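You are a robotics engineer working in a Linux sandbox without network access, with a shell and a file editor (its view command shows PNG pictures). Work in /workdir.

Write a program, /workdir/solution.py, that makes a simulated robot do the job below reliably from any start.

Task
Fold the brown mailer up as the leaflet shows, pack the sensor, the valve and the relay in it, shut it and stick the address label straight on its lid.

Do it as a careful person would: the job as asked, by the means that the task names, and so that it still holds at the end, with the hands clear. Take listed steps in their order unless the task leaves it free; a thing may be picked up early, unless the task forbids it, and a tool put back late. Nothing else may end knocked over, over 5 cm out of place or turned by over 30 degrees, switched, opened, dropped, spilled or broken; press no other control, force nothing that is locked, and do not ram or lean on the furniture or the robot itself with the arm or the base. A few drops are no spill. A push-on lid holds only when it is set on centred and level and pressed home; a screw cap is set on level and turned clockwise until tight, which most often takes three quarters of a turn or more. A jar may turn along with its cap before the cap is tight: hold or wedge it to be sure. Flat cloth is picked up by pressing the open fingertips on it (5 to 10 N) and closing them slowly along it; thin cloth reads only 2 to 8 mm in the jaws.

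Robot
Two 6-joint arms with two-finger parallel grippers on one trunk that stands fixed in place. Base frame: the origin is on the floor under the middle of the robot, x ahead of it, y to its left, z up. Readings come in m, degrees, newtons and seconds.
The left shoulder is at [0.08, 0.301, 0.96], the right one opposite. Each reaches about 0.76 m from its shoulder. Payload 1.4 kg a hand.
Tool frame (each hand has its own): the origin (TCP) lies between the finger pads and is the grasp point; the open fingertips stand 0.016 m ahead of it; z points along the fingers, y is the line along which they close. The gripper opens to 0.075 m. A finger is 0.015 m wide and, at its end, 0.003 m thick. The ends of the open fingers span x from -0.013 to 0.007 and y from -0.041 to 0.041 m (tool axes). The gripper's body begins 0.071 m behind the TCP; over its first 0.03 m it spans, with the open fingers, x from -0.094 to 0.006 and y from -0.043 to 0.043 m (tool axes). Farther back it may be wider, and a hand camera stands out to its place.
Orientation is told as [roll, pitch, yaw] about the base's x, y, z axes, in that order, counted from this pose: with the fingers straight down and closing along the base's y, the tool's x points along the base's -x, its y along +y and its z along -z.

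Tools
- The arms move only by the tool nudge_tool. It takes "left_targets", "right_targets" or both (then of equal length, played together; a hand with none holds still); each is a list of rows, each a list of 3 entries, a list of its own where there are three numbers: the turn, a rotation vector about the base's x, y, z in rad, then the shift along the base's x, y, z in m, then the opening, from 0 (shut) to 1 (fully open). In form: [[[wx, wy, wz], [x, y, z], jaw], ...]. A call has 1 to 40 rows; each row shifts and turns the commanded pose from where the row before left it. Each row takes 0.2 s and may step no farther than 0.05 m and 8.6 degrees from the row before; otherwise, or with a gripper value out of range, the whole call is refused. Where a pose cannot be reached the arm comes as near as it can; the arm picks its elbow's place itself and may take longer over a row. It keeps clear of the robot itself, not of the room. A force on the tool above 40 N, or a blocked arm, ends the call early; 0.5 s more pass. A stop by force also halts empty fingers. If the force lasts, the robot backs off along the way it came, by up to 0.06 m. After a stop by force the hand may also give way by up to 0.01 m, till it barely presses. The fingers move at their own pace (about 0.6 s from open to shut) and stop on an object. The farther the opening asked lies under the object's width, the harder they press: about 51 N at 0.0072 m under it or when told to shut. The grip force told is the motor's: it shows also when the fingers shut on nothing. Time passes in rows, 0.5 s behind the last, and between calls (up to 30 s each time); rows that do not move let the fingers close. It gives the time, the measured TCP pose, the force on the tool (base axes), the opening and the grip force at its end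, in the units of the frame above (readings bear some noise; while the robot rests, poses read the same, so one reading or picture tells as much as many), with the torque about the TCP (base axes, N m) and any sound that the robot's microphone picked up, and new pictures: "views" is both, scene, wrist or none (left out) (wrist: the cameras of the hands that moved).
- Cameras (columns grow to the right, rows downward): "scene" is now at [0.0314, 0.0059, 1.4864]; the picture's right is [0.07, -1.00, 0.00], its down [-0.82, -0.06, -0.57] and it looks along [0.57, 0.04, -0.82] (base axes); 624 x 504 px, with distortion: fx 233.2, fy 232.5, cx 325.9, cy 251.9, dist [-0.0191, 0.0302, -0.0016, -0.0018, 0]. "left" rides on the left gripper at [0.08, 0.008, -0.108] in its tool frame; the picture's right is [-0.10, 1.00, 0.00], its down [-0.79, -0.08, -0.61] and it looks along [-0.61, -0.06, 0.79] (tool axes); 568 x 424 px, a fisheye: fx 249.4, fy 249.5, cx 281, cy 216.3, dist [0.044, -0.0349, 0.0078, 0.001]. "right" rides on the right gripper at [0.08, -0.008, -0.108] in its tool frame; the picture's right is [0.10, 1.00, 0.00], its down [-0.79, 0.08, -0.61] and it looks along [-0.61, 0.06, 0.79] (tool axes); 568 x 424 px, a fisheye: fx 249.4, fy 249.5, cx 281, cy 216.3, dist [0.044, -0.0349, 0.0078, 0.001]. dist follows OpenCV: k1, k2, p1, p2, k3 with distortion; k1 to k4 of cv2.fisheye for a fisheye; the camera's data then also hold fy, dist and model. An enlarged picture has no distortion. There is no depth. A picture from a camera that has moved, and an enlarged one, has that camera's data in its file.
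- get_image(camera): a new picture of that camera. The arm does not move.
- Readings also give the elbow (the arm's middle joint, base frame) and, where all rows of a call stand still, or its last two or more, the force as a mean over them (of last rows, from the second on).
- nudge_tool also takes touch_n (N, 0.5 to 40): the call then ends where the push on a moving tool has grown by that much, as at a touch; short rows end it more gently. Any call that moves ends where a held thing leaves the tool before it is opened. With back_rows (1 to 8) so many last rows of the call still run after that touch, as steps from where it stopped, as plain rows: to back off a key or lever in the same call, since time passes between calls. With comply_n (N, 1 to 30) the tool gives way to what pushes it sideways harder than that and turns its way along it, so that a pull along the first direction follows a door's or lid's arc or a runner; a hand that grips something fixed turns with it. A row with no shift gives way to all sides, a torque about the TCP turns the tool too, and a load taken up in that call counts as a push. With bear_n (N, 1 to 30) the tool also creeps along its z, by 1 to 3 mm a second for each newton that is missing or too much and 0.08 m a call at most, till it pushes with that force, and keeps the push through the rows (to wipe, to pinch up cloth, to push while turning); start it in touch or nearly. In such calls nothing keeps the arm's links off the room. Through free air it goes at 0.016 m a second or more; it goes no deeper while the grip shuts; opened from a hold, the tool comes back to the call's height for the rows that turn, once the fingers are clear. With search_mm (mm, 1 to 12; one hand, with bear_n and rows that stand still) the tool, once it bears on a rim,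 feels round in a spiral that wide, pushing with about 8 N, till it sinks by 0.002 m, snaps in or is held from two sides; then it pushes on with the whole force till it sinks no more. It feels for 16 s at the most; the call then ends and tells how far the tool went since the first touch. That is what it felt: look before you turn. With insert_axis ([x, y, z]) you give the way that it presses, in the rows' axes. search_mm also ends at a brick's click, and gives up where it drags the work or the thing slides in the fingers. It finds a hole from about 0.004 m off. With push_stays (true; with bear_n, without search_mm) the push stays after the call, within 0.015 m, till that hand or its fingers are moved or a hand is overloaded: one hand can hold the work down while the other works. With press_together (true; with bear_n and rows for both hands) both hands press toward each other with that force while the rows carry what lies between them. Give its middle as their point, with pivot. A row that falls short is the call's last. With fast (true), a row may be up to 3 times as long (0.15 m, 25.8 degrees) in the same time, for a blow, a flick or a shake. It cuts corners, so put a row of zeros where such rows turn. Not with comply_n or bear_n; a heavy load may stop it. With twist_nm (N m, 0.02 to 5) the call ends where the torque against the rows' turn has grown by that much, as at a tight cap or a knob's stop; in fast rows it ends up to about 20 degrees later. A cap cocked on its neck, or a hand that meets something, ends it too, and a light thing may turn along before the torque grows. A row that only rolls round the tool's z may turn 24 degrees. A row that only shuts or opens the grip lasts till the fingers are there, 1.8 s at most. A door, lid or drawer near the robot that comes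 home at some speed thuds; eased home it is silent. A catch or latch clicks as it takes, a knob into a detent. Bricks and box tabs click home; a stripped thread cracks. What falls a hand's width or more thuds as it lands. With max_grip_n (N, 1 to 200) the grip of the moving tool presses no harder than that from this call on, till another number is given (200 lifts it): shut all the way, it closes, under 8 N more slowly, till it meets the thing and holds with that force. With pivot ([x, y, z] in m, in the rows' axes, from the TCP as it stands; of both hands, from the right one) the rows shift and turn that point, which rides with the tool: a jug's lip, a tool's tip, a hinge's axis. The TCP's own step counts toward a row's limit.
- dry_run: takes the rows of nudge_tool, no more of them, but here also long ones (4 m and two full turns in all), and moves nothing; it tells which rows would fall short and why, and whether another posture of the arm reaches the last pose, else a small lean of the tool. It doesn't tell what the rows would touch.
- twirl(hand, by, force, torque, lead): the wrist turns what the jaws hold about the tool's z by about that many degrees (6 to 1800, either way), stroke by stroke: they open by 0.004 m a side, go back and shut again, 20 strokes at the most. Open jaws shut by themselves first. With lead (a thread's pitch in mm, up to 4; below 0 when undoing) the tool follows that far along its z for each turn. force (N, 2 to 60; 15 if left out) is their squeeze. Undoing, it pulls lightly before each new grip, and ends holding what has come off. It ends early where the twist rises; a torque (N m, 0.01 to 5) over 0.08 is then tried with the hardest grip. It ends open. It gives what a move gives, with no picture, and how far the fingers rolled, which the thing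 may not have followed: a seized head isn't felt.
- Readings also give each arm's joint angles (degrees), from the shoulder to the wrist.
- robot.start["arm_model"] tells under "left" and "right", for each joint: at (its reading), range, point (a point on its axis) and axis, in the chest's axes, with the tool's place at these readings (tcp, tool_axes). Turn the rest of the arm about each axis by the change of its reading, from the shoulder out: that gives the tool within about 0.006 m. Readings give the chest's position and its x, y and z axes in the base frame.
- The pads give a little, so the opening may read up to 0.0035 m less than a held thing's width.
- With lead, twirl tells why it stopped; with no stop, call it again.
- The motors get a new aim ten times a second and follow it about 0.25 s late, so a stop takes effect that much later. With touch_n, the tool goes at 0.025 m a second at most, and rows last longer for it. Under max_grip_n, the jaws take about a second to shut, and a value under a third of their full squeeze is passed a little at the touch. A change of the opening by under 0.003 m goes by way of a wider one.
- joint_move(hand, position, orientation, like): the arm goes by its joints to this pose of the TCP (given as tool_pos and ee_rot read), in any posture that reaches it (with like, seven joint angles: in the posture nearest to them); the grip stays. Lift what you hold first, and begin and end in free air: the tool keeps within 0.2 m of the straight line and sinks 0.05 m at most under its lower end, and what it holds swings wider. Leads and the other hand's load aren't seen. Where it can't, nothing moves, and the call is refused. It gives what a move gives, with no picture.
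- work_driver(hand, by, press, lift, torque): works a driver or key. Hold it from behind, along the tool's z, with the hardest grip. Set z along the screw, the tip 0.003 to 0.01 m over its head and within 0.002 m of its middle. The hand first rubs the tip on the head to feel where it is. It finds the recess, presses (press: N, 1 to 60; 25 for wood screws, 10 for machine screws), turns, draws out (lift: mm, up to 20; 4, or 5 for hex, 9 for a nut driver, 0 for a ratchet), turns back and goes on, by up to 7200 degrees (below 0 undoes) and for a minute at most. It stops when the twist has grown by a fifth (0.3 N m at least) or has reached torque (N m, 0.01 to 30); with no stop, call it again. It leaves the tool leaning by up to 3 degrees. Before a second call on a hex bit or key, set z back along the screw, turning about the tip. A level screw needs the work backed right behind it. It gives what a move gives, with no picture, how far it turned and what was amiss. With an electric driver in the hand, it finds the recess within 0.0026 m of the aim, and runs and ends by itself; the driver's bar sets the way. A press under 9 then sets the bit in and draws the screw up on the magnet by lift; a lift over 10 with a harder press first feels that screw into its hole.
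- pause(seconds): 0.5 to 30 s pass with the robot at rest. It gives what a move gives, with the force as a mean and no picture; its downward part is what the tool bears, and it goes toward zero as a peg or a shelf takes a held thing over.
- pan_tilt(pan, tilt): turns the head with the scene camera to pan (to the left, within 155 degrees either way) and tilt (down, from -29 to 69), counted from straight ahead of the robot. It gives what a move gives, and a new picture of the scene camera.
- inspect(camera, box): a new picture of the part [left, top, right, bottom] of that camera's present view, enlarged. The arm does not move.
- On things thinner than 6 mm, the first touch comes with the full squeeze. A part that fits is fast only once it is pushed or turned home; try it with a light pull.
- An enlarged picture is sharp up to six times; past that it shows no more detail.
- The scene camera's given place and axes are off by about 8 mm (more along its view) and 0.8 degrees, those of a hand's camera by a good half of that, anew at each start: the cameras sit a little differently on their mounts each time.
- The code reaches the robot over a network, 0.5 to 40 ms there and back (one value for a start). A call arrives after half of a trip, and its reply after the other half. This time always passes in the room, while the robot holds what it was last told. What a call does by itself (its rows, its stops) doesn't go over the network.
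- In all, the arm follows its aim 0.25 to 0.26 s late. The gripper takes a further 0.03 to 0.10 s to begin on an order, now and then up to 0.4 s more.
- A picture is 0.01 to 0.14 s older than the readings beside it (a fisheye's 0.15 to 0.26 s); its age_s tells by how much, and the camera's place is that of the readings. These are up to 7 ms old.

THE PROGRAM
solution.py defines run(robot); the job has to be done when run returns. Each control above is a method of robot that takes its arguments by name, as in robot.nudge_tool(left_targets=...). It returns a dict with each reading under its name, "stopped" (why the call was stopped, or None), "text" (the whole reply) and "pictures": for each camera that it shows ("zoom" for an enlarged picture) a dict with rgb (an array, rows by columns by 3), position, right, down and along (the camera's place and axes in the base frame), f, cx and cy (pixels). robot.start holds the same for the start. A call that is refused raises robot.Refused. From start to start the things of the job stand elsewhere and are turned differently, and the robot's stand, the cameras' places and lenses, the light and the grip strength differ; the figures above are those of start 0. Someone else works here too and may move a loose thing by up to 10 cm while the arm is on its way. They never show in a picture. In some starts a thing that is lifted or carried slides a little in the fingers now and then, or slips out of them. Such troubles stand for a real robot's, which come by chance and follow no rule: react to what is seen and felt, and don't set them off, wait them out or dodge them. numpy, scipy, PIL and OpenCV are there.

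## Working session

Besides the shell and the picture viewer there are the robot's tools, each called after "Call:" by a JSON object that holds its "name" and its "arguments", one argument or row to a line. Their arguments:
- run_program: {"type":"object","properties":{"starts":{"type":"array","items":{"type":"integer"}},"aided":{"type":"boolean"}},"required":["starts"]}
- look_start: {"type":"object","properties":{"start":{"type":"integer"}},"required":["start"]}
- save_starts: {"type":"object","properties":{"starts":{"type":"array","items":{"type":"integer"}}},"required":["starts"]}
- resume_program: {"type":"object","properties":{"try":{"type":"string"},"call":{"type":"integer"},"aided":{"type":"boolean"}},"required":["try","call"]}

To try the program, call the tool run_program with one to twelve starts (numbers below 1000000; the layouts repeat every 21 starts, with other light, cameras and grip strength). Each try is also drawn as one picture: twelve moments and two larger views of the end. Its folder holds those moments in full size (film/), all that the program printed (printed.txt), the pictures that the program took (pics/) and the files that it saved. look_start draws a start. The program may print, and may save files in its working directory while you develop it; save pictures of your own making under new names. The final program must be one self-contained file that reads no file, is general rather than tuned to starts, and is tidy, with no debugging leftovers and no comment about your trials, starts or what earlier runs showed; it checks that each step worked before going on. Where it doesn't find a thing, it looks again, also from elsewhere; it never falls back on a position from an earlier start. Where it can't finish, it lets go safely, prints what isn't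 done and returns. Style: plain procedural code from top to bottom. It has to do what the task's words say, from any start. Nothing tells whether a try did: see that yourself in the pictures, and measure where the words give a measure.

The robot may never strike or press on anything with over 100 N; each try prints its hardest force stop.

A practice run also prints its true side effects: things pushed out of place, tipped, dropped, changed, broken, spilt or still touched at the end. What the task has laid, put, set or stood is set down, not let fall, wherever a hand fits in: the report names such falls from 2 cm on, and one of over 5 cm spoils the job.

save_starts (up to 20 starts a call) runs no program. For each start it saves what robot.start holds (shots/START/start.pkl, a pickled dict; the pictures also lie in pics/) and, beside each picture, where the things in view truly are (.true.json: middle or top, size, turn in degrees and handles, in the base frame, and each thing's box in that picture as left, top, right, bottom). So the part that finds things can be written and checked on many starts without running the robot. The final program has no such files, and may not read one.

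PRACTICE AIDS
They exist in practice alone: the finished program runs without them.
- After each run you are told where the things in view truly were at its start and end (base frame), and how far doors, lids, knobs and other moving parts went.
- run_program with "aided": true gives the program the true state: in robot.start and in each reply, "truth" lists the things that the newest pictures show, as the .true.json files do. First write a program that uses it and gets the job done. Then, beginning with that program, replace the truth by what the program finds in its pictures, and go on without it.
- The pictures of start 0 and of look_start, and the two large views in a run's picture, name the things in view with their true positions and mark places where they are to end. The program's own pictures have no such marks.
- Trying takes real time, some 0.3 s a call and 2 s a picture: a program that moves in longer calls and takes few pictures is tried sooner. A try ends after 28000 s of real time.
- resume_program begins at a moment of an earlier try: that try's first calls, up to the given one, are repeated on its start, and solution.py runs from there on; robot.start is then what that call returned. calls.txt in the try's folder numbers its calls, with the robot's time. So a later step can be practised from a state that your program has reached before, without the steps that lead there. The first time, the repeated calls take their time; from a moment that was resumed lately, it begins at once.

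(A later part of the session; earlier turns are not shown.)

```bash
cd /workdir; cat src/b_model.py src/c_see.py src/e_find.py
```

```text
# ---------------------------------------------------------------- the mailer
# Its own axes: the origin is under the middle of the floor, x runs along the front wall, y toward the lid.

CARD = 3.0


def mirrored(half):
    return half + [(-x, y) for x, y in half[::-1]]


def make_panels():
    """For each panel: its parent, a point of its crease, the crease's direction, and its outline in the flat blank."""
    notch = [(11 * cos(a), -124 + 11 * sin(a)) for a in (0, 25, 50, 75)]
    ear = [(90, 62.5), (141, 62.5), (144, 66), (144, 107), (120, 120.5), (90, 120.5)]
    wing = [(82.7, 126), (95, 128), (108, 136), (123, 153), (138, 176), (138, 214.5), (82.7, 233)]
    panels = {
        'floor': (None, (0, 0), X, mirrored([(93, -59), (93, 59)])),
        'front': ('floor', (0, -59), -X, mirrored([(90, -59), (90, -124)] + notch)),
        'back': ('floor', (0, 59), X, mirrored([(90, 59), (90, 124)])),
        'lid': ('back', (0, 124), X, mirrored([(82.7, 124), (82.7, 239)])),
        'tuck': ('lid', (0, 239), X, mirrored([(77.5, 239), (77.5, 281), (72, 294), (60, 299)]))}
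    for s, n in ((-1, 'L'), (1, 'R')):
        for name, parent, x, outline in (
                ('front ear', 'front', 90, [(x, -y) for x, y in ear]),
                ('back ear', 'back', 90, ear),
                ('wing', 'lid', 82.7, wing),
                ('outer', 'floor', 93, [(93, -59), (99, -60.5), (158.5, -60.5), (158.5, 60.5), (99, 60.5), (93, 59)]),
                ('top', 'outer' + n, 158.5, [(158.5, -56.5), (165, -56.5), (165, 56.5), (158.5, 56.5)]),
                ('inner', 'top' + n, 165, [(165, -56.5), (227.7, -53.7), (227.7, -43), (230.5, -43), (230.5, -20),
                                          (227.7, -20), (227.7, 20), (230.5, 20), (230.5, 43), (227.7, 43),
                                          (227.7, 53.7), (165, 56.5)])):
            panels[name + n] = (parent, (s * x, 0), -s * Y, [(s * x, y) for x, y in outline])
    return panels


PANELS = make_panels()


def panel_poses(folds):
    """Where the folds take each panel of the flat blank."""
    poses = {None: np.eye(4)}
    for name, (parent, point, axis, _) in PANELS.items():
        poses[name] = poses[parent] @ turn(axis, folds.get(name, 0), np.array([*point, CARD / 2]))
    return poses


def make_rims():
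    """Points along the outline of both faces of each panel, with the outline's direction."""
    rims = {}
    for name, (_, _, _, outline) in PANELS.items():
        corners = np.array(outline, float)
        points, ways = [], []
        for a, b in zip(corners, np.roll(corners, -1, 0)):
            n = int(np.linalg.norm(b - a) / 4) + 1
            points += [a + (b - a) * k / n for k in range(n)]
            ways += [unit(b - a) * (k > 0) for k in range(n)]
        rims[name] = (np.array([[(*p, z) for p in points] for z in (0, CARD)]), np.array([(*w, 0) for w in ways]))
    return rims


def make_lines():
    """The dark lines on the inner face (creases, cuts and slots): their panel, the folds that spoil them, and points."""
    lines = [('floor', ['front'], (-85, -59), (85, -59)), ('floor', ['back'], (-85, 59), (85, 59)),
             ('back', ['lid'], (-78, 124), (78, 124)), ('lid', ['tuck'], (-73, 239), (73, 239))]
    for s, n in ((-1, 'L'), (1, 'R')):
        lines.append(('lid', ['wing' + n], (82.7 * s, 132), (82.7 * s, 228)))
        for t, wall in ((-1, 'front'), (1, 'back')):
            lines += [('floor', ['outer' + n], (86.7 * s, 22 * t), (86.7 * s, 41 * t)),
                      (wall, [wall + ' ear' + n], (90 * s, 67 * t), (90 * s, 117 * t)),
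                      ('floor', [wall, wall + ' ear' + n, 'outer' + n], (100 * s, 61.5 * t), (138 * s, 61.5 * t))]
    return [(panel, spoil, np.linspace((*a, CARD), (*b, CARD), int(np.hypot(*np.subtract(a, b)) / 4)))
            for panel, spoil, a, b in lines]


def make_flat():
    """The flat blank as a picture of panel numbers, 1 mm a pixel, with its origin at (250, 150)."""
    flat = np.zeros((470, 500), np.float32)
    for i, (_, _, _, outline) in enumerate(PANELS.values()):
        cv2.fillPoly(flat, [np.round(np.add(outline, (250, 150))).astype(np.int32)], i + 1)
    return flat


RIMS, LINES, FLAT = make_rims(), make_lines(), make_flat()


def hidden(points, eye, poses):
    """Which points a panel hides from the eye; all in the mailer's axes."""
    covered = np.zeros(len(points), bool)
    for i, name in enumerate(PANELS):
        T = shift(0, 0, -CARD / 2) @ inv(poses[name])
        p, e = at(T, points), at(T, eye)
        crossing = p + (e - p) * (p[:, 2:] / (p[:, 2:] - e[2] + 1e-9))
        u, v = np.clip(crossing[:, :2] + (250, 150), 0, (499, 469)).round().astype(int).T
        covered |= (p[:, 2] * e[2] < 0) & (abs(p[:, 2]) > 2.5) & (FLAT[v, u] == i + 1)
    return covered


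# ---------------------------------------------------------------- pictures

def camera_pose(pic):
    T = shift(1000 * np.array(pic['position']))
    u, _, v = np.linalg.svd(np.column_stack([pic['right'], pic['down'], pic['along']]))
    T[:3, :3] = u @ v
    return T


def project(pic, p):
    """Pixels of points given in the camera's axes."""
    x, y, z = np.moveaxis(p, -1, 0)
    k = pic.get('dist')
    if 'fish' in str(pic.get('model')):
        r = np.hypot(x, y) + 1e-9
        t = np.minimum(np.arctan2(r, z), 1.6)
        g = t * (1 + k[0] * t ** 2 + k[1] * t ** 4 + k[2] * t ** 6 + k[3] * t ** 8) / r
        x, y = x * g, y * g
    else:
        x, y = x / np.maximum(z, 1), y / np.maximum(z, 1)
        if k is not None:
            r = np.minimum(x * x + y * y, 4)
            g = 1 + k[0] * r + k[1] * r * r
            x, y = x * g + 2 * k[2] * x * y + k[3] * (r + 2 * x * x), y * g + k[2] * (r + 2 * y * y) + 2 * k[3] * x * y
    return np.stack([pic['cx'] + pic['f'] * x, pic['cy'] + pic.get('fy', pic['f']) * y], -1)


def sample(image, px):
    return cv2.remap(image, px.astype(np.float32), None, cv2.INTER_LINEAR, borderValue=0)


def prepare(pic):
    """Adds to a picture how brown each pixel is, how much like the table, and where it shows anything."""
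    rgb = pic['rgb'].astype(np.float32)
    red, green, blue = np.moveaxis(cv2.GaussianBlur(rgb, (0, 0), 0.8) + 4, -1, 0)
    warm, mid = np.log(red / blue), np.log(green / blue)
    valid = np.ones(warm.shape, np.uint8)
    if 'fish' in str(pic.get('model')):
        valid[:] = 0
        cv2.circle(valid, (int(pic['cx']), int(pic['cy'])), 268, 1, -1)
    grey = (valid > 0) & (blue > 50) & (warm < 0.1) & (warm > -0.45)
    if grey.any():
        warm, mid = warm - np.median(warm[grey]), mid - np.median(mid[grey])
    pic['brown'] = ((warm > 0.3) & (warm < 1.15) & (mid > 0.42 * warm) & (mid < 0.8 * warm)).astype(np.float32)
    ratio = np.median((blue / red)[pic['brown'] > 0]) if pic['brown'].any() else 0.55
    pic['pale'] = rgb[..., 2] - 0.8 * ratio * rgb[..., 0]
    pic['red'] = cv2.GaussianBlur(rgb[..., 0] - 0.4 * rgb[..., 2], (0, 0), 1)
    pic['warm'], pic['valid'] = warm, cv2.erode(valid, np.ones((5, 5), np.uint8), borderValue=0)
    return pic


def mailer_mask(pic, T, poses, scale=1):
    """The pixels that the mailer covers, with T leading from its axes to the camera's."""
    mask = np.zeros(np.multiply(pic['valid'].shape, scale), np.uint8)
    for name, (points, _) in RIMS.items():
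        px = np.clip(project(pic, at(T @ poses[name], np.concatenate([points, points.mean(0)[None]]))), -3000, 3000)
        for face in ((px + 0.5) * scale - 0.5) * 8:
            cv2.fillPoly(mask, [face.astype(np.int32)], 1, shift=3)
    return mask


def match_outline(pic, T, folds, reach):
    """Pairs points of the mailer's outline with the nearest border between card and background in the picture."""
    poses = panel_poses(folds)
    mask = mailer_mask(pic, T, poses, 2).astype(np.float32)
    names, points, px, normal = [], [], [], []
    for name, (rim, way) in RIMS.items():
        p = project(pic, at(T @ poses[name], rim))
        n = unit(project(pic, at(T @ poses[name], rim + way)) - p)[..., ::-1] * [1, -1]
        plus, minus = (sample(mask, (p + k * n) * 2 + 0.5) for k in (2.5, -2.5))
        n = n * np.sign(minus - plus)[..., None]
        outer = (np.sum((p - p[::-1]) * n, -1) > 0) & (abs(minus - plus) > 0.9)
        outer &= sample(mask, (p + 7 * n) * 2 + 0.5) < 0.1
        names += [name] * outer.sum()
        points.append(rim[outer]), px.append(p[outer]), normal.append(n[outer])
    names, points, px, normal = np.array(names), np.vstack(points), np.vstack(px), np.vstack(normal)
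    if len(px) == 0:
        return names, points, px, normal, 0
    steps = np.arange(-reach - 6, reach + 6.1, 0.5)
    line = px[:, None] + steps[:, None] * normal[:, None]
    pale, brown, valid = (sample(pic[k].astype(np.float32), line) for k in ('pale', 'brown', 'valid'))
    i = np.arange(12, len(steps) - 12)
    rise = (pale[:, i + 2] - pale[:, i - 2]) / (pale[:, i + 5] + 10).clip(10)
    good = (brown[:, i - 12] > 0.5) & (brown[:, i + 7] < 0.5) & (brown[:, i + 12] < 0.5) & (valid[:, i + 5] * valid[:, i - 12] > 0.9)
    rise = np.where(good & (rise > 0.1), pale[:, i + 2] - pale[:, i - 2], 0)
    best = np.argmax(rise / (1 + (steps[i] / reach) ** 2), 1)
    rows = np.arange(len(px))
    found = (rise[rows, best] > 0) & (best > 0) & (best < len(i) - 1)
    near = i[best][:, None] + np.arange(-3, 4)
    slope = (pale[rows[:, None], near + 1] - pale[rows[:, None], near - 1]).clip(1e-3) ** 2
    offset = (steps[near] * slope).sum(1) / slope.sum(1)
    seen = int(((valid[:, len(steps) // 2] > 0.9) & (brown[:, len(steps) // 2 - 12] > 0.5)).sum())
    return names[found], points[found], (px + offset[:, None] * normal)[found], normal[found], seen


def match_lines(pic, T, folds, reach):
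    """Pairs points of the creases, cuts and slots in view with the nearest dark lines in the picture."""
    poses = panel_poses(folds)
    lines = [line for line in LINES if all(abs(folds.get(name, 0)) < 8 for name in line[1])]
    if not lines:
        return np.array([], str), np.zeros((0, 3)), np.zeros((0, 2)), np.zeros((0, 2)), 0
    names = np.array([panel for panel, _, p in lines for _ in p])
    points = np.vstack([p for _, _, p in lines])
    here, along, across = (np.vstack([at(poses[panel], p + unit(p[1] - p[0]) @ R) for panel, _, p in lines])
                           for R in (np.zeros((3, 3)), np.eye(3), turn(Z, 90)[:3, :3]))
    px, along, across = (project(pic, at(T, p)) for p in (here, along, across))
    along = unit(along - px)
    normal = along[:, ::-1] * [1, -1]
    scale = abs(np.sum((across - px) * normal, 1))
    steps = np.arange(-reach - 1, reach + 1.1, 0.5)
    line = px[:, None] + steps[:, None] * normal[:, None]
    flank = (np.maximum(3, 5 * scale)[:, None] * normal)[:, None]
    middle, one, other = (sum(sample(pic['red'], line + k * flank + j * along[:, None]) for j in (-2, 0, 2)) for k in (0, 1, -1))
    clear = np.min([sample(pic['brown'] * pic['valid'], line + k * flank) for k in (1.3, -1.3)], 0) > 0.9
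    depth = np.where(clear, 1 - middle / np.minimum(one, other).clip(10), 0)
    best = np.argmax(depth / (1 + (steps / reach) ** 2), 1)
    deepest = depth[np.arange(len(px)), best]
    weight = (depth - 0.5 * deepest[:, None]).clip(0) * (abs(steps - steps[best, None]) < 2 + 3 * scale[:, None])
    offset = weight @ steps / (weight.sum(1) + 1e-9)
    seen = clear[:, len(steps) // 2] & (scale > 0.5) & ~hidden(here, inv(T)[:3, 3], poses)
    found = seen & (deepest > 0.05) & (best > 0) & (best < len(steps) - 1)
    return names[found], points[found], (px + offset[:, None] * normal)[found], normal[found], int(seen.sum())


def match(pic, T, folds, reach):
    edges, lines = match_outline(pic, T, folds, reach), match_lines(pic, T, folds, min(reach, 10))
    if reach > 12:
        return edges
    return (*[np.concatenate(pair) for pair in zip(edges[:4], lines[:4])], edges[4] + lines[4])


def outline_misses(pic, T, folds, pairs):
    names, points, px, normal, _ = pairs
    poses = panel_poses(folds)
    moved = np.empty_like(points)
    for name in set(names):
        moved[names == name] = at(poses[name], points[names == name])
    return np.sum((project(pic, at(T, moved)) - px) * normal, 1)


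def fit_shape(pic, explain, spread):
    """Finds rough numbers v, within three times their spread, for which the mailer covers the brown of a picture."""
    worth = pic['brown'] - 0.4

    def score(v):
        (T,), folds = explain(v)
        return (mailer_mask(pic, T, panel_poses(folds)) * worth).sum() - 30 * np.sum((v / spread) ** 2)

    v = np.zeros(len(spread))
    for size in (1, 0.5, 0.25, 0.12):
        for step in size * np.diag(spread)[spread > 1.9]:
            v = max((v + k * step for k in (0, 1, -1, 2, -2)), key=score)
    return v


def fit_outline(pics, explain, spread, reaches, start=0):
    """Finds the numbers v, each about as large as its spread, for which explain(v) lays the mailer on the pictures.

    explain gives the mailer's pose in each camera, and its folds. Returned are v and the share of the
    outline in view that fits.
    """
    spread = np.asarray(spread, float)
    v = np.zeros(len(spread)) + start

    def misses(v):
        poses, folds = explain(v)
        return np.concatenate([outline_misses(p, T, folds, m) for p, T, m in zip(pics, poses, matches)])

    for reach in reaches:
        poses, folds = explain(v)
        matches = [match(p, T, folds, reach) for p, T in zip(pics, poses)]
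        miss = misses(v)
        J = np.column_stack([(misses(v + 0.05 * e) - miss) / 0.05 for e in np.eye(len(v))])
        step = np.zeros(len(v))
        for width in reach * np.array([1, 0.6, 0.4, 0.3, 0.25, 0.25]):
            weight = 1 / (1 + ((miss + J @ step) / width) ** 2) ** 2 / (4 * width) ** 2
            information = J.T @ (J * weight[:, None])
            step = -np.linalg.solve(information + np.diag(spread ** -2), J.T @ (weight * miss) + v / spread ** 2)
        v = v + step
    return v, (abs(misses(v)) < 1.3).sum() / max(sum(m[4] for m in matches), 100)


# ---------------------------------------------------------------- finding the mailer, and where the hands truly are

MOUNT = {'left': twist(np.array([79.8, 7.9, -107.3, -28.43, -31.37, 91.77])),
         'right': twist(np.array([79.8, -7.9, -107.3, -30.55, -27.72, 81.10]))}
FINGER_EDGE = np.array([(6.5, 44.5, -8), (6, 40, 16), (6, 37.5, 16), (-6, 37.5, 16), (-27, 38, -8)])


def picture(camera):
    call('pause', seconds=0.5)
    return prepare(dict(call('get_image', camera=camera)['pictures'][camera]))


def scene_camera(pic):
    return camera_pose(pic) @ S['scene']


def hand_camera(h):
    return tool_pose(h) @ S[h]['mount']


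def enlarged(place, half):
    """An enlarged picture of what the scene camera sees round a place."""
    view = S['view']
    p = at(inv(scene_camera(view)), place)
    u, v = project(view, p)
    size = view['f'] * half / p[2]
    height, width = view['rgb'].shape[:2]
    box = np.clip([u - size, v - 0.8 * size, u + size, v + 0.8 * size], 0, [width - 1, height - 1] * 2)
    return prepare(dict(call('inspect', camera='scene', box=[int(b) for b in box])['pictures']['zoom']))


def from_above(pic, camera, image, height=0, scale=3):
    """An image of a camera laid on the table's plane; rows run along x and columns along y, scale mm each."""
    x, y = np.mgrid[100:900:scale, -700:700:scale].astype(float)
    return sample(image, project(pic, at(inv(camera), np.stack([x, y, np.full_like(x, TABLE + height)], -1))))


def find_blank(pic):
    """The pose of the flat blank, by trying its shape at every turn."""
    brown = from_above(pic, scene_camera(pic), pic['brown'], scale=5)
    brown = np.pad(2 * brown - 1, 70, constant_values=-1)
    best = (-1e9, None)
    for yaw in range(0, 360, 4):
        shape = np.zeros((141, 141), np.float32)
        for _, _, _, outline in PANELS.values():
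            corners = np.array(outline) @ turn(Z, yaw)[:2, :2].T / 5 + 70
            cv2.fillPoly(shape, [np.round(corners[:, ::-1]).astype(np.int32)], 1)
        _, score, _, (j, i) = cv2.minMaxLoc(cv2.matchTemplate(brown, shape, cv2.TM_CCORR))
        if score / shape.sum() > best[0]:
            best = (score / shape.sum(), flat_pose(100 + 5 * i, -700 + 5 * j, yaw))
    return best[1] if best[0] > 0.3 else None


def fit_mount(h, pic):
    """The hand camera's place on the hand, from the open fingertips in front of the card."""
    rgb = pic['rgb'].astype(np.float32)
    red = rgb[..., 0] - 0.8 * rgb[..., 2]
    t = np.r_[np.arange(0.1, 0.95, 0.07), 1.3, 1.5, 1.7, np.arange(3.1, 3.95, 0.07)]
    edge = np.column_stack([np.interp(t, range(5), c) for c in FINGER_EDGE.T])
    ahead = np.column_stack([np.interp(t + 0.01, range(5), c) for c in FINGER_EDGE.T])
    edge, ahead = (np.vstack([e, e * [1, -1, 1]]) for e in (edge, ahead))
    v = np.zeros(3)

    def pixels(v, points=edge):
        return project(pic, at(inv(shift(v) @ MOUNT[h]), points))

    for reach in (14, 10, 5, 3, 3):
        px = pixels(v)
        normal = unit(pixels(v, ahead) - px)[:, ::-1] * [-1, 1] * np.sign(edge[:, 1:2])
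        steps = np.arange(-reach, reach + 0.1, 0.25)
        line = px[:, None] + steps[:, None] * normal[:, None]
        rise = (sample(red, line + normal[:, None]) - sample(red, line - normal[:, None])).clip(0)
        rise *= (rise > 0.6 * rise.max(1, keepdims=True)) & (abs(steps - steps[rise.argmax(1), None]) < 2)
        good = rise.max(1) > 0.4 * np.percentile(rise.max(1), 80)
        found = px + normal * ((rise @ steps) / (rise.sum(1) + 1e-9))[:, None]
        fit = least_squares(lambda v: np.r_[np.sum((pixels(v) - found) * normal, 1)[good], v / 10], v,
                            loss='cauchy', f_scale=reach / 5)
        v = fit.x
    return shift(v) @ MOUNT[h] if (abs(fit.fun) < 1).sum() > 0.7 * len(edge) else None


def sight(pic, camera, box):
    """The flat blank's pose in a camera, from a guess that may be some degrees off."""
    pivot = shift(0, 0, -200 if 'dist' in pic else 0)

    def explain(v):
        return [inv(camera @ pivot @ twist(v) @ inv(pivot)) @ box], {}

    v, share = fit_outline([pic], explain, [15] * 3 + [4] * 3, (40, 40, 30, 20, 12, 7, 4, 3, 3))
    return explain(v)[0][0] if share > 0.5 else None


def find_mailer():
    """Finds the flat blank with the scene camera, and by it that camera's true height and tilt."""
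    for pan, tilt in ((0, 58), (15, 50), (-15, 64)):
        S['view'] = prepare(dict(call('pan_tilt', pan=pan, tilt=tilt)['pictures']['scene']))
        box = find_blank(S['view'])
        if box is None:
            continue
        pic = enlarged(at(box, [0, 70, 0]), 330)
        T = sight(pic, scene_camera(pic), box)
        if T is not None:
            S['box'] = box
            return pic, T
    raise Failed('the flat mailer is not to be seen')


def calibrate(scene_pic, scene_sight):
    """Finds the offsets of all joints and the cameras' true places from views of the flat blank."""
    views = []
    centre = at(S['box'], [0, 30, 0])
    for h, s in SIDE.items():
        mounts = []
        for yaw, lean, height in ((20, (0, 0), 70), (80, (0, -0.3), 90), (-35, (0.3, -0.2), 100), (45, (0.1, 0), 60)):
            frame = flat_pose(np.clip(centre[0], 380, 440), s * max(s * centre[1] + 20, -30), -s * yaw)
            travel(**{h: [aim([-40, 0, height], [lean[0], s * lean[1], -1], Y, frame=frame, jaw=OPEN)]})
            pic = picture(h)
            mounts.append(fit_mount(h, pic))
            T = sight(pic, hand_camera(h), S['box'])
            if T is not None:
                views.append((h, read_joints(h), T))
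        travel(**{h: [aside(h)]})
        mounts = [m for m in mounts if m is not None]
        if not mounts or sum(v[0] == h for v in views) < 2:
            raise Failed('the %s camera does not show the blank and the fingers' % h)
        S[h]['mount'] = shift(np.median([m[:3, 3] for m in mounts], 0) - MOUNT[h][:3, 3]) @ MOUNT[h]

    def misses(v):
        box = S['box'] @ flat_pose(*v[:3], 0)
        scene = inv(camera_pose(scene_pic)) @ box @ inv(scene_sight)
        out = [scene[:3, 3] / 6, rotvec(scene) / 0.5, v[3:] / 2]
        for h, q, T in views:
            seen = box @ inv(S[h]['mount'] @ T)
            told = forward(h, q + (v[3:9] if h == 'left' else v[9:]))
            out += [(seen - told)[:3, 3] / 1.5, rotvec(seen @ inv(told)) / [0.4, 0.4, 0.8], (seen - forward(h, q))[:3, 3] / 10]
        return np.concatenate(out)

    fit = least_squares(misses, np.zeros(15), loss='soft_l1')
    v = fit.x
    S['box'] = S['box'] @ flat_pose(*v[:3], 0)
    S['scene'] = inv(camera_pose(scene_pic)) @ S['box'] @ inv(scene_sight)
    for h, offsets in (('left', v[3:9]), ('right', v[9:])):
        S[h]['offsets'] = offsets
        S[h]['way'] = way(forward(h, S[h]['q'] + offsets))
    debug('calibration', v[3:9], v[9:], [S[h]['mount'][:3, 3] - MOUNT[h][:3, 3] for h in SIDE], round(np.sqrt(np.mean(fit.fun ** 2)), 2), len(views))


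def look(h=None, moved=3, unsure=None, half=290):
    """Updates the mailer's pose and unsure folds from the scene camera, or these and the hand's pose from its camera.

    Tells whether the picture fits.
    """
    unsure = unsure or {}
    pic = picture(h) if h else enlarged(at(S['box'], [0, 40, 60]), half)
    if h:
        S[h]['local'] = np.zeros(6)
    camera = tool_pose(h) if h else scene_camera(pic)

    def state(v):
        folds = {**S['folds'], **{name: S['folds'].get(name, 0) + a for name, a in zip(unsure, v[9:])}}
        return S['box'] @ flat_pose(*v[:3], 0), folds

    def explain(v):
        box, folds = state(v)
        return [inv(twist_at(camera, v[3:9]) @ S[h]['mount'] if h else camera @ twist(v[3:9])) @ box], folds

    own = [1.5, 1.5, 2, 0.6, 0.6, 1] if h else [0.3] * 3 + [0.03] * 3
    share, v = 0, None
    for far in (moved,) if h else (moved, 20, 50):
        spread = np.array([far, far, min(far / 2.5, 12)] + own + list(unsure.values()), float)
        fit = (fit_outline([pic], explain, spread, (20, 12, 7, 4, 3, 3)) if h else
               fit_outline([pic], explain, spread, (12, 7, 4, 3, 3), fit_shape(pic, explain, spread)))
        if v is None or fit[1] > share + 0.1:
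            v, share = fit
        if share > 0.6:
            break
    debug('look', h or '', v[:3], v[3:9] if h else dict(zip(unsure, [round(state(v)[1][k]) for k in unsure])), round(share, 2), overlay=(pic, explain(v)[0][0], state(v)[1]))
    if share > 0.4:
        S['box'], S['folds'] = state(v)
        if h:
            S[h]['local'] = v[3:9]
    if h:
        S[h]['way'] = {**S[h]['way'], 'pose': twist_at(forward(h, S[h]['q'] + S[h]['offsets']), S[h]['local'] - S[h]['trim'])}
    return share > 0.55
```

```bash
cd /workdir; cat src/f_fold.py src/h_lid.py
```

```text
# ---------------------------------------------------------------- creasing the flat blank

OTHER = {'left': 'right', 'right': 'left'}
LETTER = {'left': 'L', 'right': 'R'}


def park():
    travel(**{h: [parked(h)] for h in SIDE})


def check(moved=8, **unsure):
    """Parks the hands and looks at the mailer; the keywords tell by how much its folds may differ from what was meant."""
    park()
    return look(moved=moved, unsure={name.replace('_', ' '): spread for name, spread in unsure.items()})


def lift(height=70, **jaws):
    """Takes the load off the named hands, sets their jaws, and raises them."""
    ways = {h: shifted(S[h]['way'], force=np.zeros(3)) for h in jaws}
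    move(**{h: [w] + [{**w, 'jaw': jaws[h]}] * (3 if abs(jaws[h] - S[h]['jaw']) > 3 else 0) + [shifted(w, height * Z)]
            for h, w in ways.items()})


def stretch(h, x, y):
    """How far the fingers have to slant ahead, as a tangent, for the hand to reach down to a place on the mailer."""
    return np.clip((np.linalg.norm(at(S['box'], [x, y, 0])[:2] - [60, 300 * SIDE[h]]) - 490) / 170, 0, 0.6)


def crease(h, hinge, out, closing, length, force, slant):
    """A flap that hand h folds: a point of its hinge, the way to its free edge, the force that it takes there,
    and how the fingers slant along the hinge."""
    return dict(h=h, hinge=np.array([*hinge, CARD / 2]), out=out, closing=closing, length=length, force=force, slant=slant)


def on_flap(c, angle, inset=0, push=0, turning=0, drop=0, lean=4.5, jaw=OPEN):
    """The way that puts the outer finger's pad under a flap at an angle, pushing toward its hinge and round it."""
    out = c['out']
    along, normal = out * cos(angle) + Z * sin(angle), Z * cos(angle) - out * sin(angle)
    place = c['hinge'] + (c['length'] - inset) * along - CARD / 2 * normal - drop * Z
    slant = c['slant'] * (1 + 0.75 * np.clip((angle - 10) / 50, 0, 1))
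    sign = out @ c['closing']
    return aim(place, -out * sin(lean) - Z * cos(lean) + slant, sign * (out * cos(lean) - Z * sin(lean)),
               [min(5, 30 * np.linalg.norm(slant)), sign * jaw / 2, 16], turning * normal - push * along, jaw=jaw)


def pin(h, x, y, lean, ahead=0, force=16):
    """The way of shut fingers that hold the card down."""
    return aim([x, y, CARD + 1], [SIDE[h] * sin(lean), ahead, -cos(lean)], -X, force=-force * Z, jaw=0)


def idle(w, up=0, **more):
    """The same way without its force, and higher."""
    return shifted(w, up * Z, np.zeros(3), **more)


def pinned(h, hold, ways, step=8):
    """Moves hand h, while the other one holds the card down and leans against its push."""
    leaning = [{**hold, 'force': hold['force'] + w['force'] * [-0.7, -0.7, 0]} for w in ways]
    return move(step=step, **{h: ways, OTHER[h]: leaning})


def set_down(h, w, hold, jaw=0, height=80):
    """Brings hand h close over its way w, and the other one to its hold, which it comes to with that opening."""
    g = OTHER[h]
    travel(**{h: [idle(w, height, jaw=w['jaw']), idle(w, 25)], g: [idle(hold, height, jaw=jaw), idle(hold, 30)]})
    before = S['box']
    look(h)
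    w, hold = ({**v, 'pose': S['box'] @ inv(before) @ v['pose']} for v in (w, hold))
    move(step=6, **{h: [idle(w, 8)], g: [idle(hold)] + [idle(hold, jaw=0)] * (3 if jaw else 0) + [hold]})
    settle(h, close=1.2)
    return hold


def catch_edge(c, hold, top, push):
    """Lifts a flat flap by the friction of one pad on its edge, far enough for it to stay off the table."""
    h, force = c['h'], c['force']
    for attempt in range(4):
        start = on_flap(c, 0, -6)
        pinned(h, hold, [start, shifted(start, force=-5 * Z), on_flap(c, 0, -6, 1, -3), on_flap(c, 0, 0, 3, -3),
                         on_flap(c, 0, 0, push, -5)], 4)
        debug('in', miss(h))
        rise = np.degrees(np.array([0, 4.5, 14, 28]) / c['length'])
        for angle, share in zip(rise, (-0.55, 0.17, 0.45, 0.72)):
            pinned(h, hold, [on_flap(c, angle, 0, push, share * force)], 5)
        pinned(h, hold, [on_flap(c, (rise[-1] + top) / 2, 0, push, force), on_flap(c, top, 0, push, force)], 7)
        caught = -miss(h) @ c['out'] < 22
        debug('catch', caught, miss(h))
        pinned(h, hold, [on_flap(c, top), on_flap(c, 0.7 * top, -6), on_flap(c, 0.3 * top, -10)], 12)
        if caught:
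            return
    raise Failed('the edge of a flap slips off the finger')


def swept(c, angle, effort=1, jaw=24):
    """The way of the finger that takes a flap round: under its edge at first, then on its outer face."""
    t = np.clip((angle - 45) / 40, 0, 1)
    drop = min(12, c['length'] * sin(min(angle, 90)) - 1.5) * (1 - t)
    return on_flap(c, angle, 13 * t, effort * (3.5 - 2.8 * t), effort * c['force'] * (1 + 0.15 * t), drop, 18,
                   OPEN + t * (jaw - OPEN))


def sweep(c, rest, top):
    """The ways that take a flap from where it rests to an angle."""
    under = swept(c, rest, 0)
    ways = [shifted(under, 10 * c['out'], jaw=under['jaw']), shifted(under, force=-2.5 * c['out'])]
    ways += [swept(c, a) for a in np.linspace(rest + 12, min(top, 168), int((top - rest) / 13))]
    return ways + [on_flap(c, 172, 10, -0.5 * c['force'], 4 + 2.5 * c['force'], 0, 18, 24)] * (top == 180)


def let_go(c, top, bottom):
    return [swept(c, a, 0) for a in range(top, bottom - 1, -15)]


def crease_back_ear(h):
    s = SIDE[h]
    ear = crease(h, (-90 * s, 85), -s * X, -X, 54, 2.6, 0.7 * stretch(h, -50 * s, 85) * Y)
    hold = set_down(h, on_flap(ear, 0, -6), pin(OTHER[h], 38 * s, 85, 17, max(0.45, stretch(OTHER[h], 35 * s, 90)), 14))
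    catch_edge(ear, hold, 45, 7)
    peek('caught', c=(0, 60, 20))
    pinned(h, hold, sweep(ear, 12, 180), 9)
    pinned(h, hold, let_go(ear, 160, 70), 14)
    lift(**{h: S[h]['jaw'], OTHER[h]: 0})
    S['folds']['back ear' + LETTER[h]] = 90


def wall_frame(wall, angle):
    """The mailer's axes, turned along with the front or the back wall."""
    t = 1 if wall == 'back' else -1
    return S['box'] @ turn(t * X, angle, np.array([0, 59 * t, CARD / 2]))


def start_front_crease():
    """Pins the front wall and tilts the rest of the blank up by an ear: the wall then stays off the table."""
    grasp, hold = aim([-90, 85, 25], stretch('left', -75, 95) * Y - Z, -X), pin('right', 35, -73, 12)
    travel(left=[idle(grasp, 70, jaw=40)], right=[idle(hold, 90, jaw=0), idle(hold, 20)])
    move(step=10, left=[grasp], right=[idle(hold), hold])
    move(rest=2, left=[{**grasp, 'jaw': 0}])
    debug('pinch', gap('left'), miss('left'))

    def tilted(angle, force):
        T = wall_frame('front', -angle) @ inv(S['box'])
        return {**grasp, 'pose': T @ grasp['pose'], 'force': T[:3, 2] * force}

    move(step=12, left=[tilted(a, min(3.2, a / 4)) for a in (12, 24, 38)])
    debug('tilted', miss('left'))
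    move(step=15, left=[tilted(24, 0), tilted(12, 0), tilted(6, 0), tilted(0, -1)],
         right=[shifted(hold, force=-8 * Z), idle(hold), idle(hold, 10), idle(hold, 25)])
    lift(left=40, right=0)
    S['folds']['front'] = 12


def crease_front():
    wall = crease('left', (-38, -59), -Y, Y, 65, 4.5, 0.4 * X)
    rest = S['folds']['front']
    hold = set_down('left', sweep(wall, rest, 90)[0], pin('right', 15, -18, 50))
    pinned('left', hold, sweep(wall, rest, 90) + let_go(wall, 80, 35))
    far = pin('right', 22, 30, 50)
    move(step=10, right=[idle(hold), idle(hold, 15), idle(far, 15), idle(far), far])
    pinned('left', far, sweep(wall, 40, 180))
    debug('178', miss('left'))
    pinned('left', far, let_go(wall, 165, 60), 12)
    lift(left=S['left']['jaw'], right=0)
    S['folds'].update({'front': 86, 'front earL': -39, 'front earR': -39})


def crease_front_ear(h):
    """Pushes a front ear round till it lies on the wall, which the other hand holds."""
    s = SIDE[h]

    def behind(angle, force):
        along, normal = -s * X * cos(angle) + Y * sin(angle), s * X * sin(angle) + Y * cos(angle)
        return aim([-90 * s, -60, 38] + 40 * along - 7 * normal, [0.3 * s, 0.02, -1] + 0.3 * normal, -X, force=force * normal, jaw=0)

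    rest = int(S['folds']['front ear' + LETTER[h]])
    hold = aim([55 * s, -61, 40], [-0.45 * s, 0, -1], -s * Y, force=-12 * Z, jaw=0)
    hold = set_down(h, behind(rest - 30, 0), hold, jaw=40)
    pinned(h, hold, [behind(rest - 30, 0), behind(rest, 1)] + [behind(a, 3) for a in range(rest + 20, 165, 15)] + [behind(175, 6)], 9)
    debug('ear', miss(h)); peek('ear flat')
    pinned(h, hold, [behind(a, 0) for a in range(160, 59, -20)], 14)
    lift(**{h: 0, OTHER[h]: 30})
    S['folds']['front ear' + LETTER[h]] = 90


# ---------------------------------------------------------------- rolling the side walls

def rolling(h, angle, effort=1):
    """The way of the finger that takes a side flap up (to 90) and its inner wall over and down (to 270).

    The other finger comes down behind the outer wall.
    """
    out = -SIDE[h] * X

    def toward(a):
        return out * cos(a) + Z * sin(a)

    rise, over = min(angle, 90), max(angle - 90, 0)
    place = (93 * out + CARD / 2 * Z + 65.5 * toward(rise) + 6.5 * toward(rise + over / 2) + 44 * toward(angle)
             - np.interp(angle, [18, 35, 55], [14, 8, 2.5]) * toward(angle + 90) + 22 * Y)
    lean = np.interp(angle, [55, 90, 150, 180, 225, 245], [50, 32, 30, 22, 6, -6])
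    jaw = np.interp(angle, [85, 135, 180, 200, 225, 250, 270], [0, 60, 58, 50, 40, 24, 12])
    force = (np.interp(angle, [85, 105, 200, 240], [2, 4.5, 4.5, 2]) * toward(angle + 90)
             - np.interp(angle, [30, 90, 130, 170], [0.5, 2, 1, 0]) * toward(angle))
    force = force if angle < 190 else force * Z
    return aim(place, -out * sin(lean) - Z * cos(lean) + np.interp(angle, [20, 70], [0.4, 0.9]) * Y,
               SIDE[h] * (out * cos(lean) - Z * sin(lean)),
               [0, -SIDE[h] * (jaw / 2 + np.interp(angle, [150, 210], [2.5, 0])), 16], effort * force, jaw=jaw)


def crease_side(h):
    """Gets a pad under a side flap while the other hand lifts the mailer by its front wall, and creases the flap.

    Returns the way of that other hand, which still holds the wall.
    """
    s, g = SIDE[h], OTHER[h]

    def under(angle, force):
        along, normal = -s * X * cos(angle) + Z * sin(angle), s * X * sin(angle) + Z * cos(angle)
        lean, jaw = np.interp(angle, [40, 90], [50, 30]), np.interp(angle, [45, 85], [OPEN, 45])
        return aim([-93 * s, -15, 0] + 131 * along, [s * sin(lean), np.interp(angle, [15, 60], [0.15, 0.5]), -cos(lean)], -X,
                   [0, s * jaw / 2, -8], force * (normal - 0.25 * along), jaw=jaw)

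    beside = shifted(under(14, 0), -34 * s * X, jaw=OPEN)
    hold = set_down(h, beside, aim([42 * s, -61, 38], [-0.7 * s, 0, -1], -s * Y, force=-2 * Z, jaw=0), jaw=36)
    move(step=14, **{h: [beside, under(14, 0)], g: [idle(hold, 56)] * 2})
    hold = shifted(hold, force=-14 * Z)
    move(step=10, **{h: [under(14, 0.5), under(14, 1.2), under(14, 1.4)], g: [idle(hold, 25), idle(hold), hold]})
    debug('down')
    pinned(h, hold, [under(a, 2) for a in range(22, 93, 10)], 12)
    debug('up', miss(h)); peek('up')
    pinned(h, hold, [under(a, 0) for a in (80, 60, 45, 30)] + [shifted(under(30, 0), [-75 * s, 0, 20])], 20)
    S['folds']['outer' + LETTER[h]] = 42
    return hold


def on_back_ear(h, angle, lean, force=(0, 0, 0)):
    """The way that pinches a back ear while its wall stands at an angle."""
    place = at(inv(S['box']) @ wall_frame('back', angle), [-90 * SIDE[h], 95, 27])
    return aim(place, [0, sin(lean), -cos(lean)], -X, force=force, jaw=0)


def raise_back(h):
    """Stands the back wall up by its ear, in several goes, and returns the way that holds it so."""
    g = OTHER[h]
    hold = pin(g, 35 * SIDE[h], -12, 18, 0.5)
    rest = S['folds'].get('back', 0)
    travel(**{h: [idle(on_back_ear(h, rest, 12), 80, jaw=36)], g: [idle(hold, 150, jaw=0), idle(hold, 40)]})
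    move(step=12, **{g: [idle(hold), shifted(hold, force=-9 * Z)]})
    for _ in range(8):
        lean = next(a for a in range(-2, 40, 2) if margin(h, idle(on_back_ear(h, rest, a), 15)['pose']) > 3)
        grasp = on_back_ear(h, rest, lean)
        move(step=14, **{h: [idle(grasp, 12, jaw=36), idle(grasp)]})
        settle(h, close=2, tries=2)
        move(rest=2, **{h: [grasp]})
        spin = min(56 - lean, 87 - rest)
        ways = [on_back_ear(h, rest + a, lean + a, -6 * Z) for a in np.linspace(0, spin, 6)]
        move(step=11, **{h: ways})
        rep(h, 'raised')
        S['folds']['back'] = rest + spin
        look(moved=4, unsure={'back': 5})
        lean += spin
        if lean + 87 - S['folds']['back'] < 58:
            break
        move(step=15, **{h: [idle(w) for w in ways[-2:1:-1]] + [idle(ways[2], jaw=36)] * 2})
        rest = 0.56 * S['folds']['back'] - 11
    lift(140, **{g: 0})
    travel(**{g: [parked(g)]})
    for _ in range(4):
        lean += 87 - S['folds']['back']
        S['folds']['back'] = 87
        held = on_back_ear(h, 87, lean, -10 * Z)
        move(step=8, **{h: [held]})
        look(moved=4, unsure={'back': 4})
        if abs(S['folds']['back'] - 87) < 2:
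            return held
    raise Failed('the back wall does not stand up')


def roll_side(h, hold):
    """Stands a creased side flap up, turns its inner wall over and down, and squeezes it till the tabs click."""
    beside = shifted(rolling(h, 28, 0), -25 * SIDE[h] * X, jaw=0)
    travel(**{h: [shifted(beside, [-20 * SIDE[h], 0, 90], jaw=0), beside]})
    pinned(h, hold, [rolling(h, 28, 0)] + [rolling(h, a, np.clip((a - 40) / 45, 0.1, 1)) for a in range(36, 91, 9)], 12)
    debug('up', miss(h)); peek('up')
    pinned(h, hold, [rolling(h, a) for a in range(105, 181, 15)], 10)
    debug('level', miss(h)); peek('level')
    pinned(h, hold, [rolling(h, a) for a in range(195, 241, 15)], 8)
    debug('down', miss(h), gap(h)); peek('down')
    pinned(h, hold, [rolling(h, a) for a in (250, 260, 270)], 6)
    clicked = seat_tabs(h)
    lift(90, **{h: 36})
    lift(90, **{OTHER[h]: 36})
    S['folds'].update({name + LETTER[h]: 90 for name in ('outer', 'top', 'inner')})
    return clicked


def seat_tabs(h):
    """Squeezes a rolled wall, then slides down it till the palm presses its tabs home; tells whether they clicked."""
    def astride(z, inward, force=0, jaw=0):
        w = aim([-89.5 * SIDE[h], 25, z], [-SIDE[h] * sin(inward), 1, -cos(inward)],
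                [-cos(inward), 0, SIDE[h] * sin(inward)], force=-force * Z, jaw=jaw)
        return {**w, 'point': np.array([7, 0, -55.0])}

    said = ''
    for inward in (4, 10, 10):
        if said:
            move(step=10, **{h: [astride(22, inward, jaw=28)] * 2})
        said += move(step=6, rest=4, **{h: [astride(26, inward)]})
        rep(h, 'squeezed'); debug('')
        if gap(h) < 11:
            said += move(step=6, rest=1, options=dict(max_grip_n=8), **{h: [astride(26, -2)]})
            said += move(step=6, rest=2, **{h: [astride(14, -2, 8), astride(14, -2, 20)]})
            rep(h, 'pressed'); debug('')
        move(step=10, options=dict(max_grip_n=200), **{h: [astride(20, -2, jaw=gap(h) + 4)]})
        if 'click' in said:
            return True
    return False


def press_side(h):
    """Presses a rolled wall down from above; tells whether its tabs clicked."""
    top = aim([-87.5 * SIDE[h], -5, 69], 0.35 * Y - Z, SIDE[h] * Y, jaw=0)
    above = shifted(top, [-30 * SIDE[h], -30, 70], jaw=0)
    travel(**{h: [above, shifted(top, 12 * Z)]})
    settle(h, close=1)
    said = move(step=6, rest=2, **{h: [shifted(top, force=-3 * Z), shifted(top, force=-20 * Z)]})
    move(step=15, **{h: [idle(top), idle(top, 15), above]})
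    return 'click' in said
# ---------------------------------------------------------------- shutting the lid

CORNER = 40  # how far from the tuck flap's crease the fingertips lie
BIAS, RAD = 0.5, 1
TUCK = 114  # how far the tuck flap is creased
SQUEEZE = 134  # how far it is bent while the lid comes down; it clears the front wall from 105 degrees on


def lid_angle():
    return S['folds']['back'] + S['folds'].get('lid', 0) - 90


def panel(name, lid, **more):
    """The pose of a panel with the lid at an angle from upright; in the end the back wall gives way."""
    back = np.interp(lid, [20, 50], [S['folds']['back'], 88])
    return S['box'] @ panel_poses({**S['folds'], 'back': back, 'lid': lid + 90 - back, **more})[name]


def backed(w, by, **more):
    """The same way, drawn back along the fingers."""
    return shifted(w, -by * Z, np.zeros(3), frame=w['pose'], **more)


def steer(h, hold, ways, step=8):
    """Like pinned, but after each way the command is corrected by what the hand has missed it by."""
    for w in ways:
        pinned(h, hold, [w], step)
        debug('steer', miss(h), S['box'][:3, :3].T @ S[h]['trim'][:3])
        S[h]['trim'][:3] = np.clip(S[h]['trim'][:3] - 0.6 * S['box'][:3, :3] @ miss(h), -30, 30)


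def on_wing(h, angle, down=0):
    """The way that pinches a wing of the upright lid."""
    s, name = SIDE[h], 'wing' + LETTER[h]
    w = aim([-116 * s, 194, CARD / 2], [s * sin(62), -cos(62), 0], -s * Z, frame=panel(name, lid_angle(), **{name: angle}), jaw=0)
    return {**w, 'force': -down * Z}


def turn_wings():
    """Pinches both wings and turns them in, one after the other."""
    first = {h: on_wing(h, max(18, S['folds'].get('wing' + LETTER[h], 0))) for h in SIDE}
    travel(**{h: [shifted(w, [-90 * SIDE[h], -5, 45], jaw=56), shifted(w, [-42 * SIDE[h], 3, 20])] for h, w in first.items()})
    move(step=12, **{h: [shifted(w)] for h, w in first.items()})
    for h in SIDE:
        settle(h, close=2, tries=2)
    move(rest=2, **{h: [w] for h, w in first.items()})
    rep('left', 'pinch'); rep('right', 'pinch')
    there = (60, 80, 100, 115, 115, 100, 80, 55)
    angles = [(a, a) for a in (25, 40)] + [(a, 40) for a in there] + [(55, a) for a in there]
    move(step=14, **{h: [on_wing(h, pair[i], 1) for pair in angles] for i, h in enumerate(SIDE)})
    move(step=15, **{h: [on_wing(h, 55)] + [backed(on_wing(h, 55), 0, jaw=30)] * 2 + [backed(on_wing(h, 55), 50)] for h in SIDE})
    S['folds'].update(wingL=55, wingR=55)
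    park()


def round_wing(h, angle, effort=1):
    """The way of one finger on a wing's outer face, while the other one comes behind the lid."""
    s = SIDE[h]
    along, normal = -s * X * cos(angle) + Z * sin(angle), s * X * sin(angle) + Z * cos(angle)
    place = [-82.7 * s, 186, CARD / 2] + 40 * along - 2 * normal
    jaw = place[2] + np.interp(angle, [90, 135], [12, 2])
    force = np.interp(angle, [50, 100, 140, 170], [0, 5, 5, 0]) * s * X + np.interp(angle, [50, 70, 100], [0, 1, 0]) * Z
    return aim(place, [s * sin(70), -cos(70), 0], -s * Z, [-6, -s * jaw / 2, 16], effort * force, panel('lid', lid_angle()), jaw=jaw)


def flatten_wing(h):
    """Squeezes a wing flat onto the lid, so that it then stays square to it."""
    s, g = SIDE[h], OTHER[h]
    hold = aim([30 * s, -61, 42], [-0.45 * s, 0, -1], -s * Y, force=-14 * Z, jaw=0)
    rest = S['folds']['wing' + LETTER[h]]
    first = round_wing(h, rest - 12, 0)
    travel(**{h: [shifted(first, [-55 * s, -8, 12], jaw=first['jaw']), shifted(first, -10 * s * X)], g: [idle(hold, 90, jaw=30), idle(hold, 40)]})
    move(step=10, **{h: [first], g: [idle(hold)] + [idle(hold, jaw=0)] * 3 + [hold]})
    steer(h, hold, [round_wing(h, a) for a in np.linspace(rest + 10, 135, 5)], 9)
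    peek('swept', c=(0, 40, 110), half=200)
    pinned(h, hold, [round_wing(h, 150), shifted(round_wing(h, 178), -8 * s * X, jaw=0)] + [shifted(round_wing(h, 178), -8 * s * X, jaw=0)] * 3, 9)
    rep(h, 'flat'); peek('flat', c=(0, 40, 110), half=200)
    S[h]['trim'] = np.zeros(6)
    pinned(h, hold, [shifted(round_wing(h, a, 0), -8 * s * X, jaw=round_wing(h, a)['jaw']) for a in (165, 145, 125, 105)] + [
        shifted(round_wing(h, 90, 0), [-15 * s, -5, 0], jaw=70), shifted(round_wing(h, 90, 0), [-70 * s, -5, 20])], 14)
    lift(90, **{g: 30})
    S['folds']['wing' + LETTER[h]] = 95
    park()


def on_rim(h):
    """The way of shut fingers that hold the box down by the top of a side wall."""
    s = SIDE[h]
    return aim([-90 * s, -25, 69], [s * sin(42), 0.25, -cos(42)], -X, [3, 2.5 * s, 16], -17 * Z, jaw=0)


def hold_rim():
    hold = on_rim('right')
    travel(right=[shifted(backed(hold, 70), -30 * Y, jaw=0), idle(hold, 10)])
    settle('right', close=1)
    move(step=8, right=[idle(hold), hold])
    return hold


def turn_tuck(hold):
    """Pinches the tuck flap and turns it forward, while the lid leans back to give the wrist room."""
    upright = lid_angle()

    def pinch(lid, tuck, push=0):
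        return aim([-38, 274, CARD / 2], [sin(40), -cos(40), 0], -Z, frame=panel('tuck', lid, tuck=tuck), jaw=0) | {
            'force': -push * panel('lid', lid)[:3, 2]}

    first = pinch(upright - 4, max(24, S['folds'].get('tuck', 0)))
    travel(left=[shifted(first, [-80, -10, 45], jaw=60), shifted(first, [-30, -6, 42])])
    move(step=10, left=[first | {'jaw': None}])
    settle('left', close=2, tries=2)
    move(rest=2, left=[first])
    rep('left', 'pinch')
    back = next(a for a in range(-24, -46, -2) if margin('left', pinch(a, TUCK + 2)['pose']) > 1 or a < -42)
    pinned('left', hold, [pinch(upright + t * (back - upright), t * (TUCK + 2), 1.5 + 1.5 * t) for t in np.linspace(0.3, 1, 7)], 10)
    rep('left', 'turned %d' % back); peek('turned', c=(0, 40, 110), half=200)
    rest = 0.56 * TUCK - 7
    pinned('left', hold, [pinch(back + t * (25 - back), TUCK + t * (rest - 22 - TUCK), 3 - 4.5 * t) for t in np.linspace(0.2, 1, 5)], 14)
    free = backed(pinch(8, rest), 0, jaw=30)
    pinned('left', hold, [pinch(8, rest), free, free, backed(free, 55), shifted(backed(free, 55), -60 * X)], 15)
    S['folds'].update(lid=98 - S['folds']['back'], tuck=rest)


def tip_lid(hold):
    """Pushes the lid forward from behind, so that it stays within the arm's reach."""
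    def behind(lid, force=0):
        return aim([-58, 222, -7], [sin(70), -cos(70), 0], -Z, force=force * Z, frame=panel('lid', lid), jaw=0)

    start = lid_angle() - 7
    travel(left=[shifted(behind(start), [-55, -8, 12], jaw=0)])
    pinned('left', hold, [behind(start)] + [behind(a, 2) for a in np.linspace(start + 12, 52, 5)], 12)
    rep('left', 'tipped')
    pinned('left', hold, [behind(a) for a in (45, 30, 15)] + [shifted(behind(15), [-70, 0, 30])], 15)
    S['folds']['lid'] = 112 - S['folds']['back']
    lift(right=0)


def astride(place, lean, point, force, jaw):
    """The way of the left hand, which comes from the side and has its fingers one behind the other."""
    return aim(place, 1.8 * X + Y * sin(lean) - Z * cos(lean), Y * cos(lean) + Z * sin(lean), point, force, jaw=jaw)


def on_corner(lid, tuck, effort=1):
    """The way with one fingertip on the lid and one on the tuck flap, and the crease between them close to the palm."""
    L, T = (inv(S['box']) @ panel(name, lid, tuck=tuck) for name in ('lid', 'tuck'))
    rear, front = at(L, [25, 239 - CORNER, -0.5]), at(T, [25, 239 + CORNER, -0.5])
    push = np.interp(tuck, [S['folds']['tuck'], TUCK], [0, 3.5])
    force = push * T[:3, 2] + (180 - push * (CORNER + 115 * cos(tuck))) / (115 - CORNER) * L[:3, 2] - BIAS * push * L[:3, 1]
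    return astride((rear + front) / 2, max(lid + tuck / 2 - 90, -50), [6, 0, 16], effort * force, np.linalg.norm(rear - front))


def on_lid(lid, lean, force, jaw=OPEN):
    """The way of the rear fingertip on the lid, which pushes square to it."""
    T = inv(S['box']) @ panel('lid', lid)
    return astride(at(T, [25, 239 - CORNER, -0.5]), lean, [6, jaw / 2, 16], force * T[:3, 2], jaw)


def shut_lid(hold):
    """Takes the corner of lid and tuck flap between the fingers, swings it down till the flap is in, and presses it home."""
    lid, tuck = lid_angle() + 2, S['folds']['tuck'] + 8
    first = on_corner(lid, tuck, 0)
    travel(left=[shifted(first, [-80, 0, 45], jaw=first['jaw']), shifted(first, [-10, 10, 30])])
    move(step=10, left=[shifted(first, [0, 4, 4])])
    settle('left', close=2)
    trim = S['left']['trim'].copy()
    for t in np.linspace(0, 1, 6):
        now = max(lid, 30 + 14 * t)
        pinned('left', hold, [on_corner(now, tuck + t * (SQUEEZE - tuck))])
        debug('steer', miss('left'), S['box'][:3, :3].T @ S['left']['trim'][:3])
        along = panel('lid', now)[:3, 1]
        off = S['box'][:3, :3] @ miss('left')
        S['left']['trim'][:3] -= 0.6 * (off - RAD * along * min(off @ along, 0))
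    pinned('left', hold, [on_corner(a, SQUEEZE) for a in (52, 58, 64)], 6)
    rep('left'); peek('swing', c=(0, 20, 90), half=170)
    S['left']['trim'] = trim
    pinned('left', hold, [on_lid(70, 25, 3, 56), on_lid(73, 8, 3, 62), on_lid(78, -8, 4, 66)], 6)
    rep('left'); peek('let go', c=(0, 20, 90), half=170)
    said = pinned('left', hold, [on_lid(90, -10, 6, 66), on_lid(90, -10, 11, 66)], 6)
    rep('left', 'pressed'); peek('pressed', c=(0, 20, 60), half=150)
    lift(120, left=66, right=0)
    S['folds'].update(back=90, lid=90, tuck=90)
```

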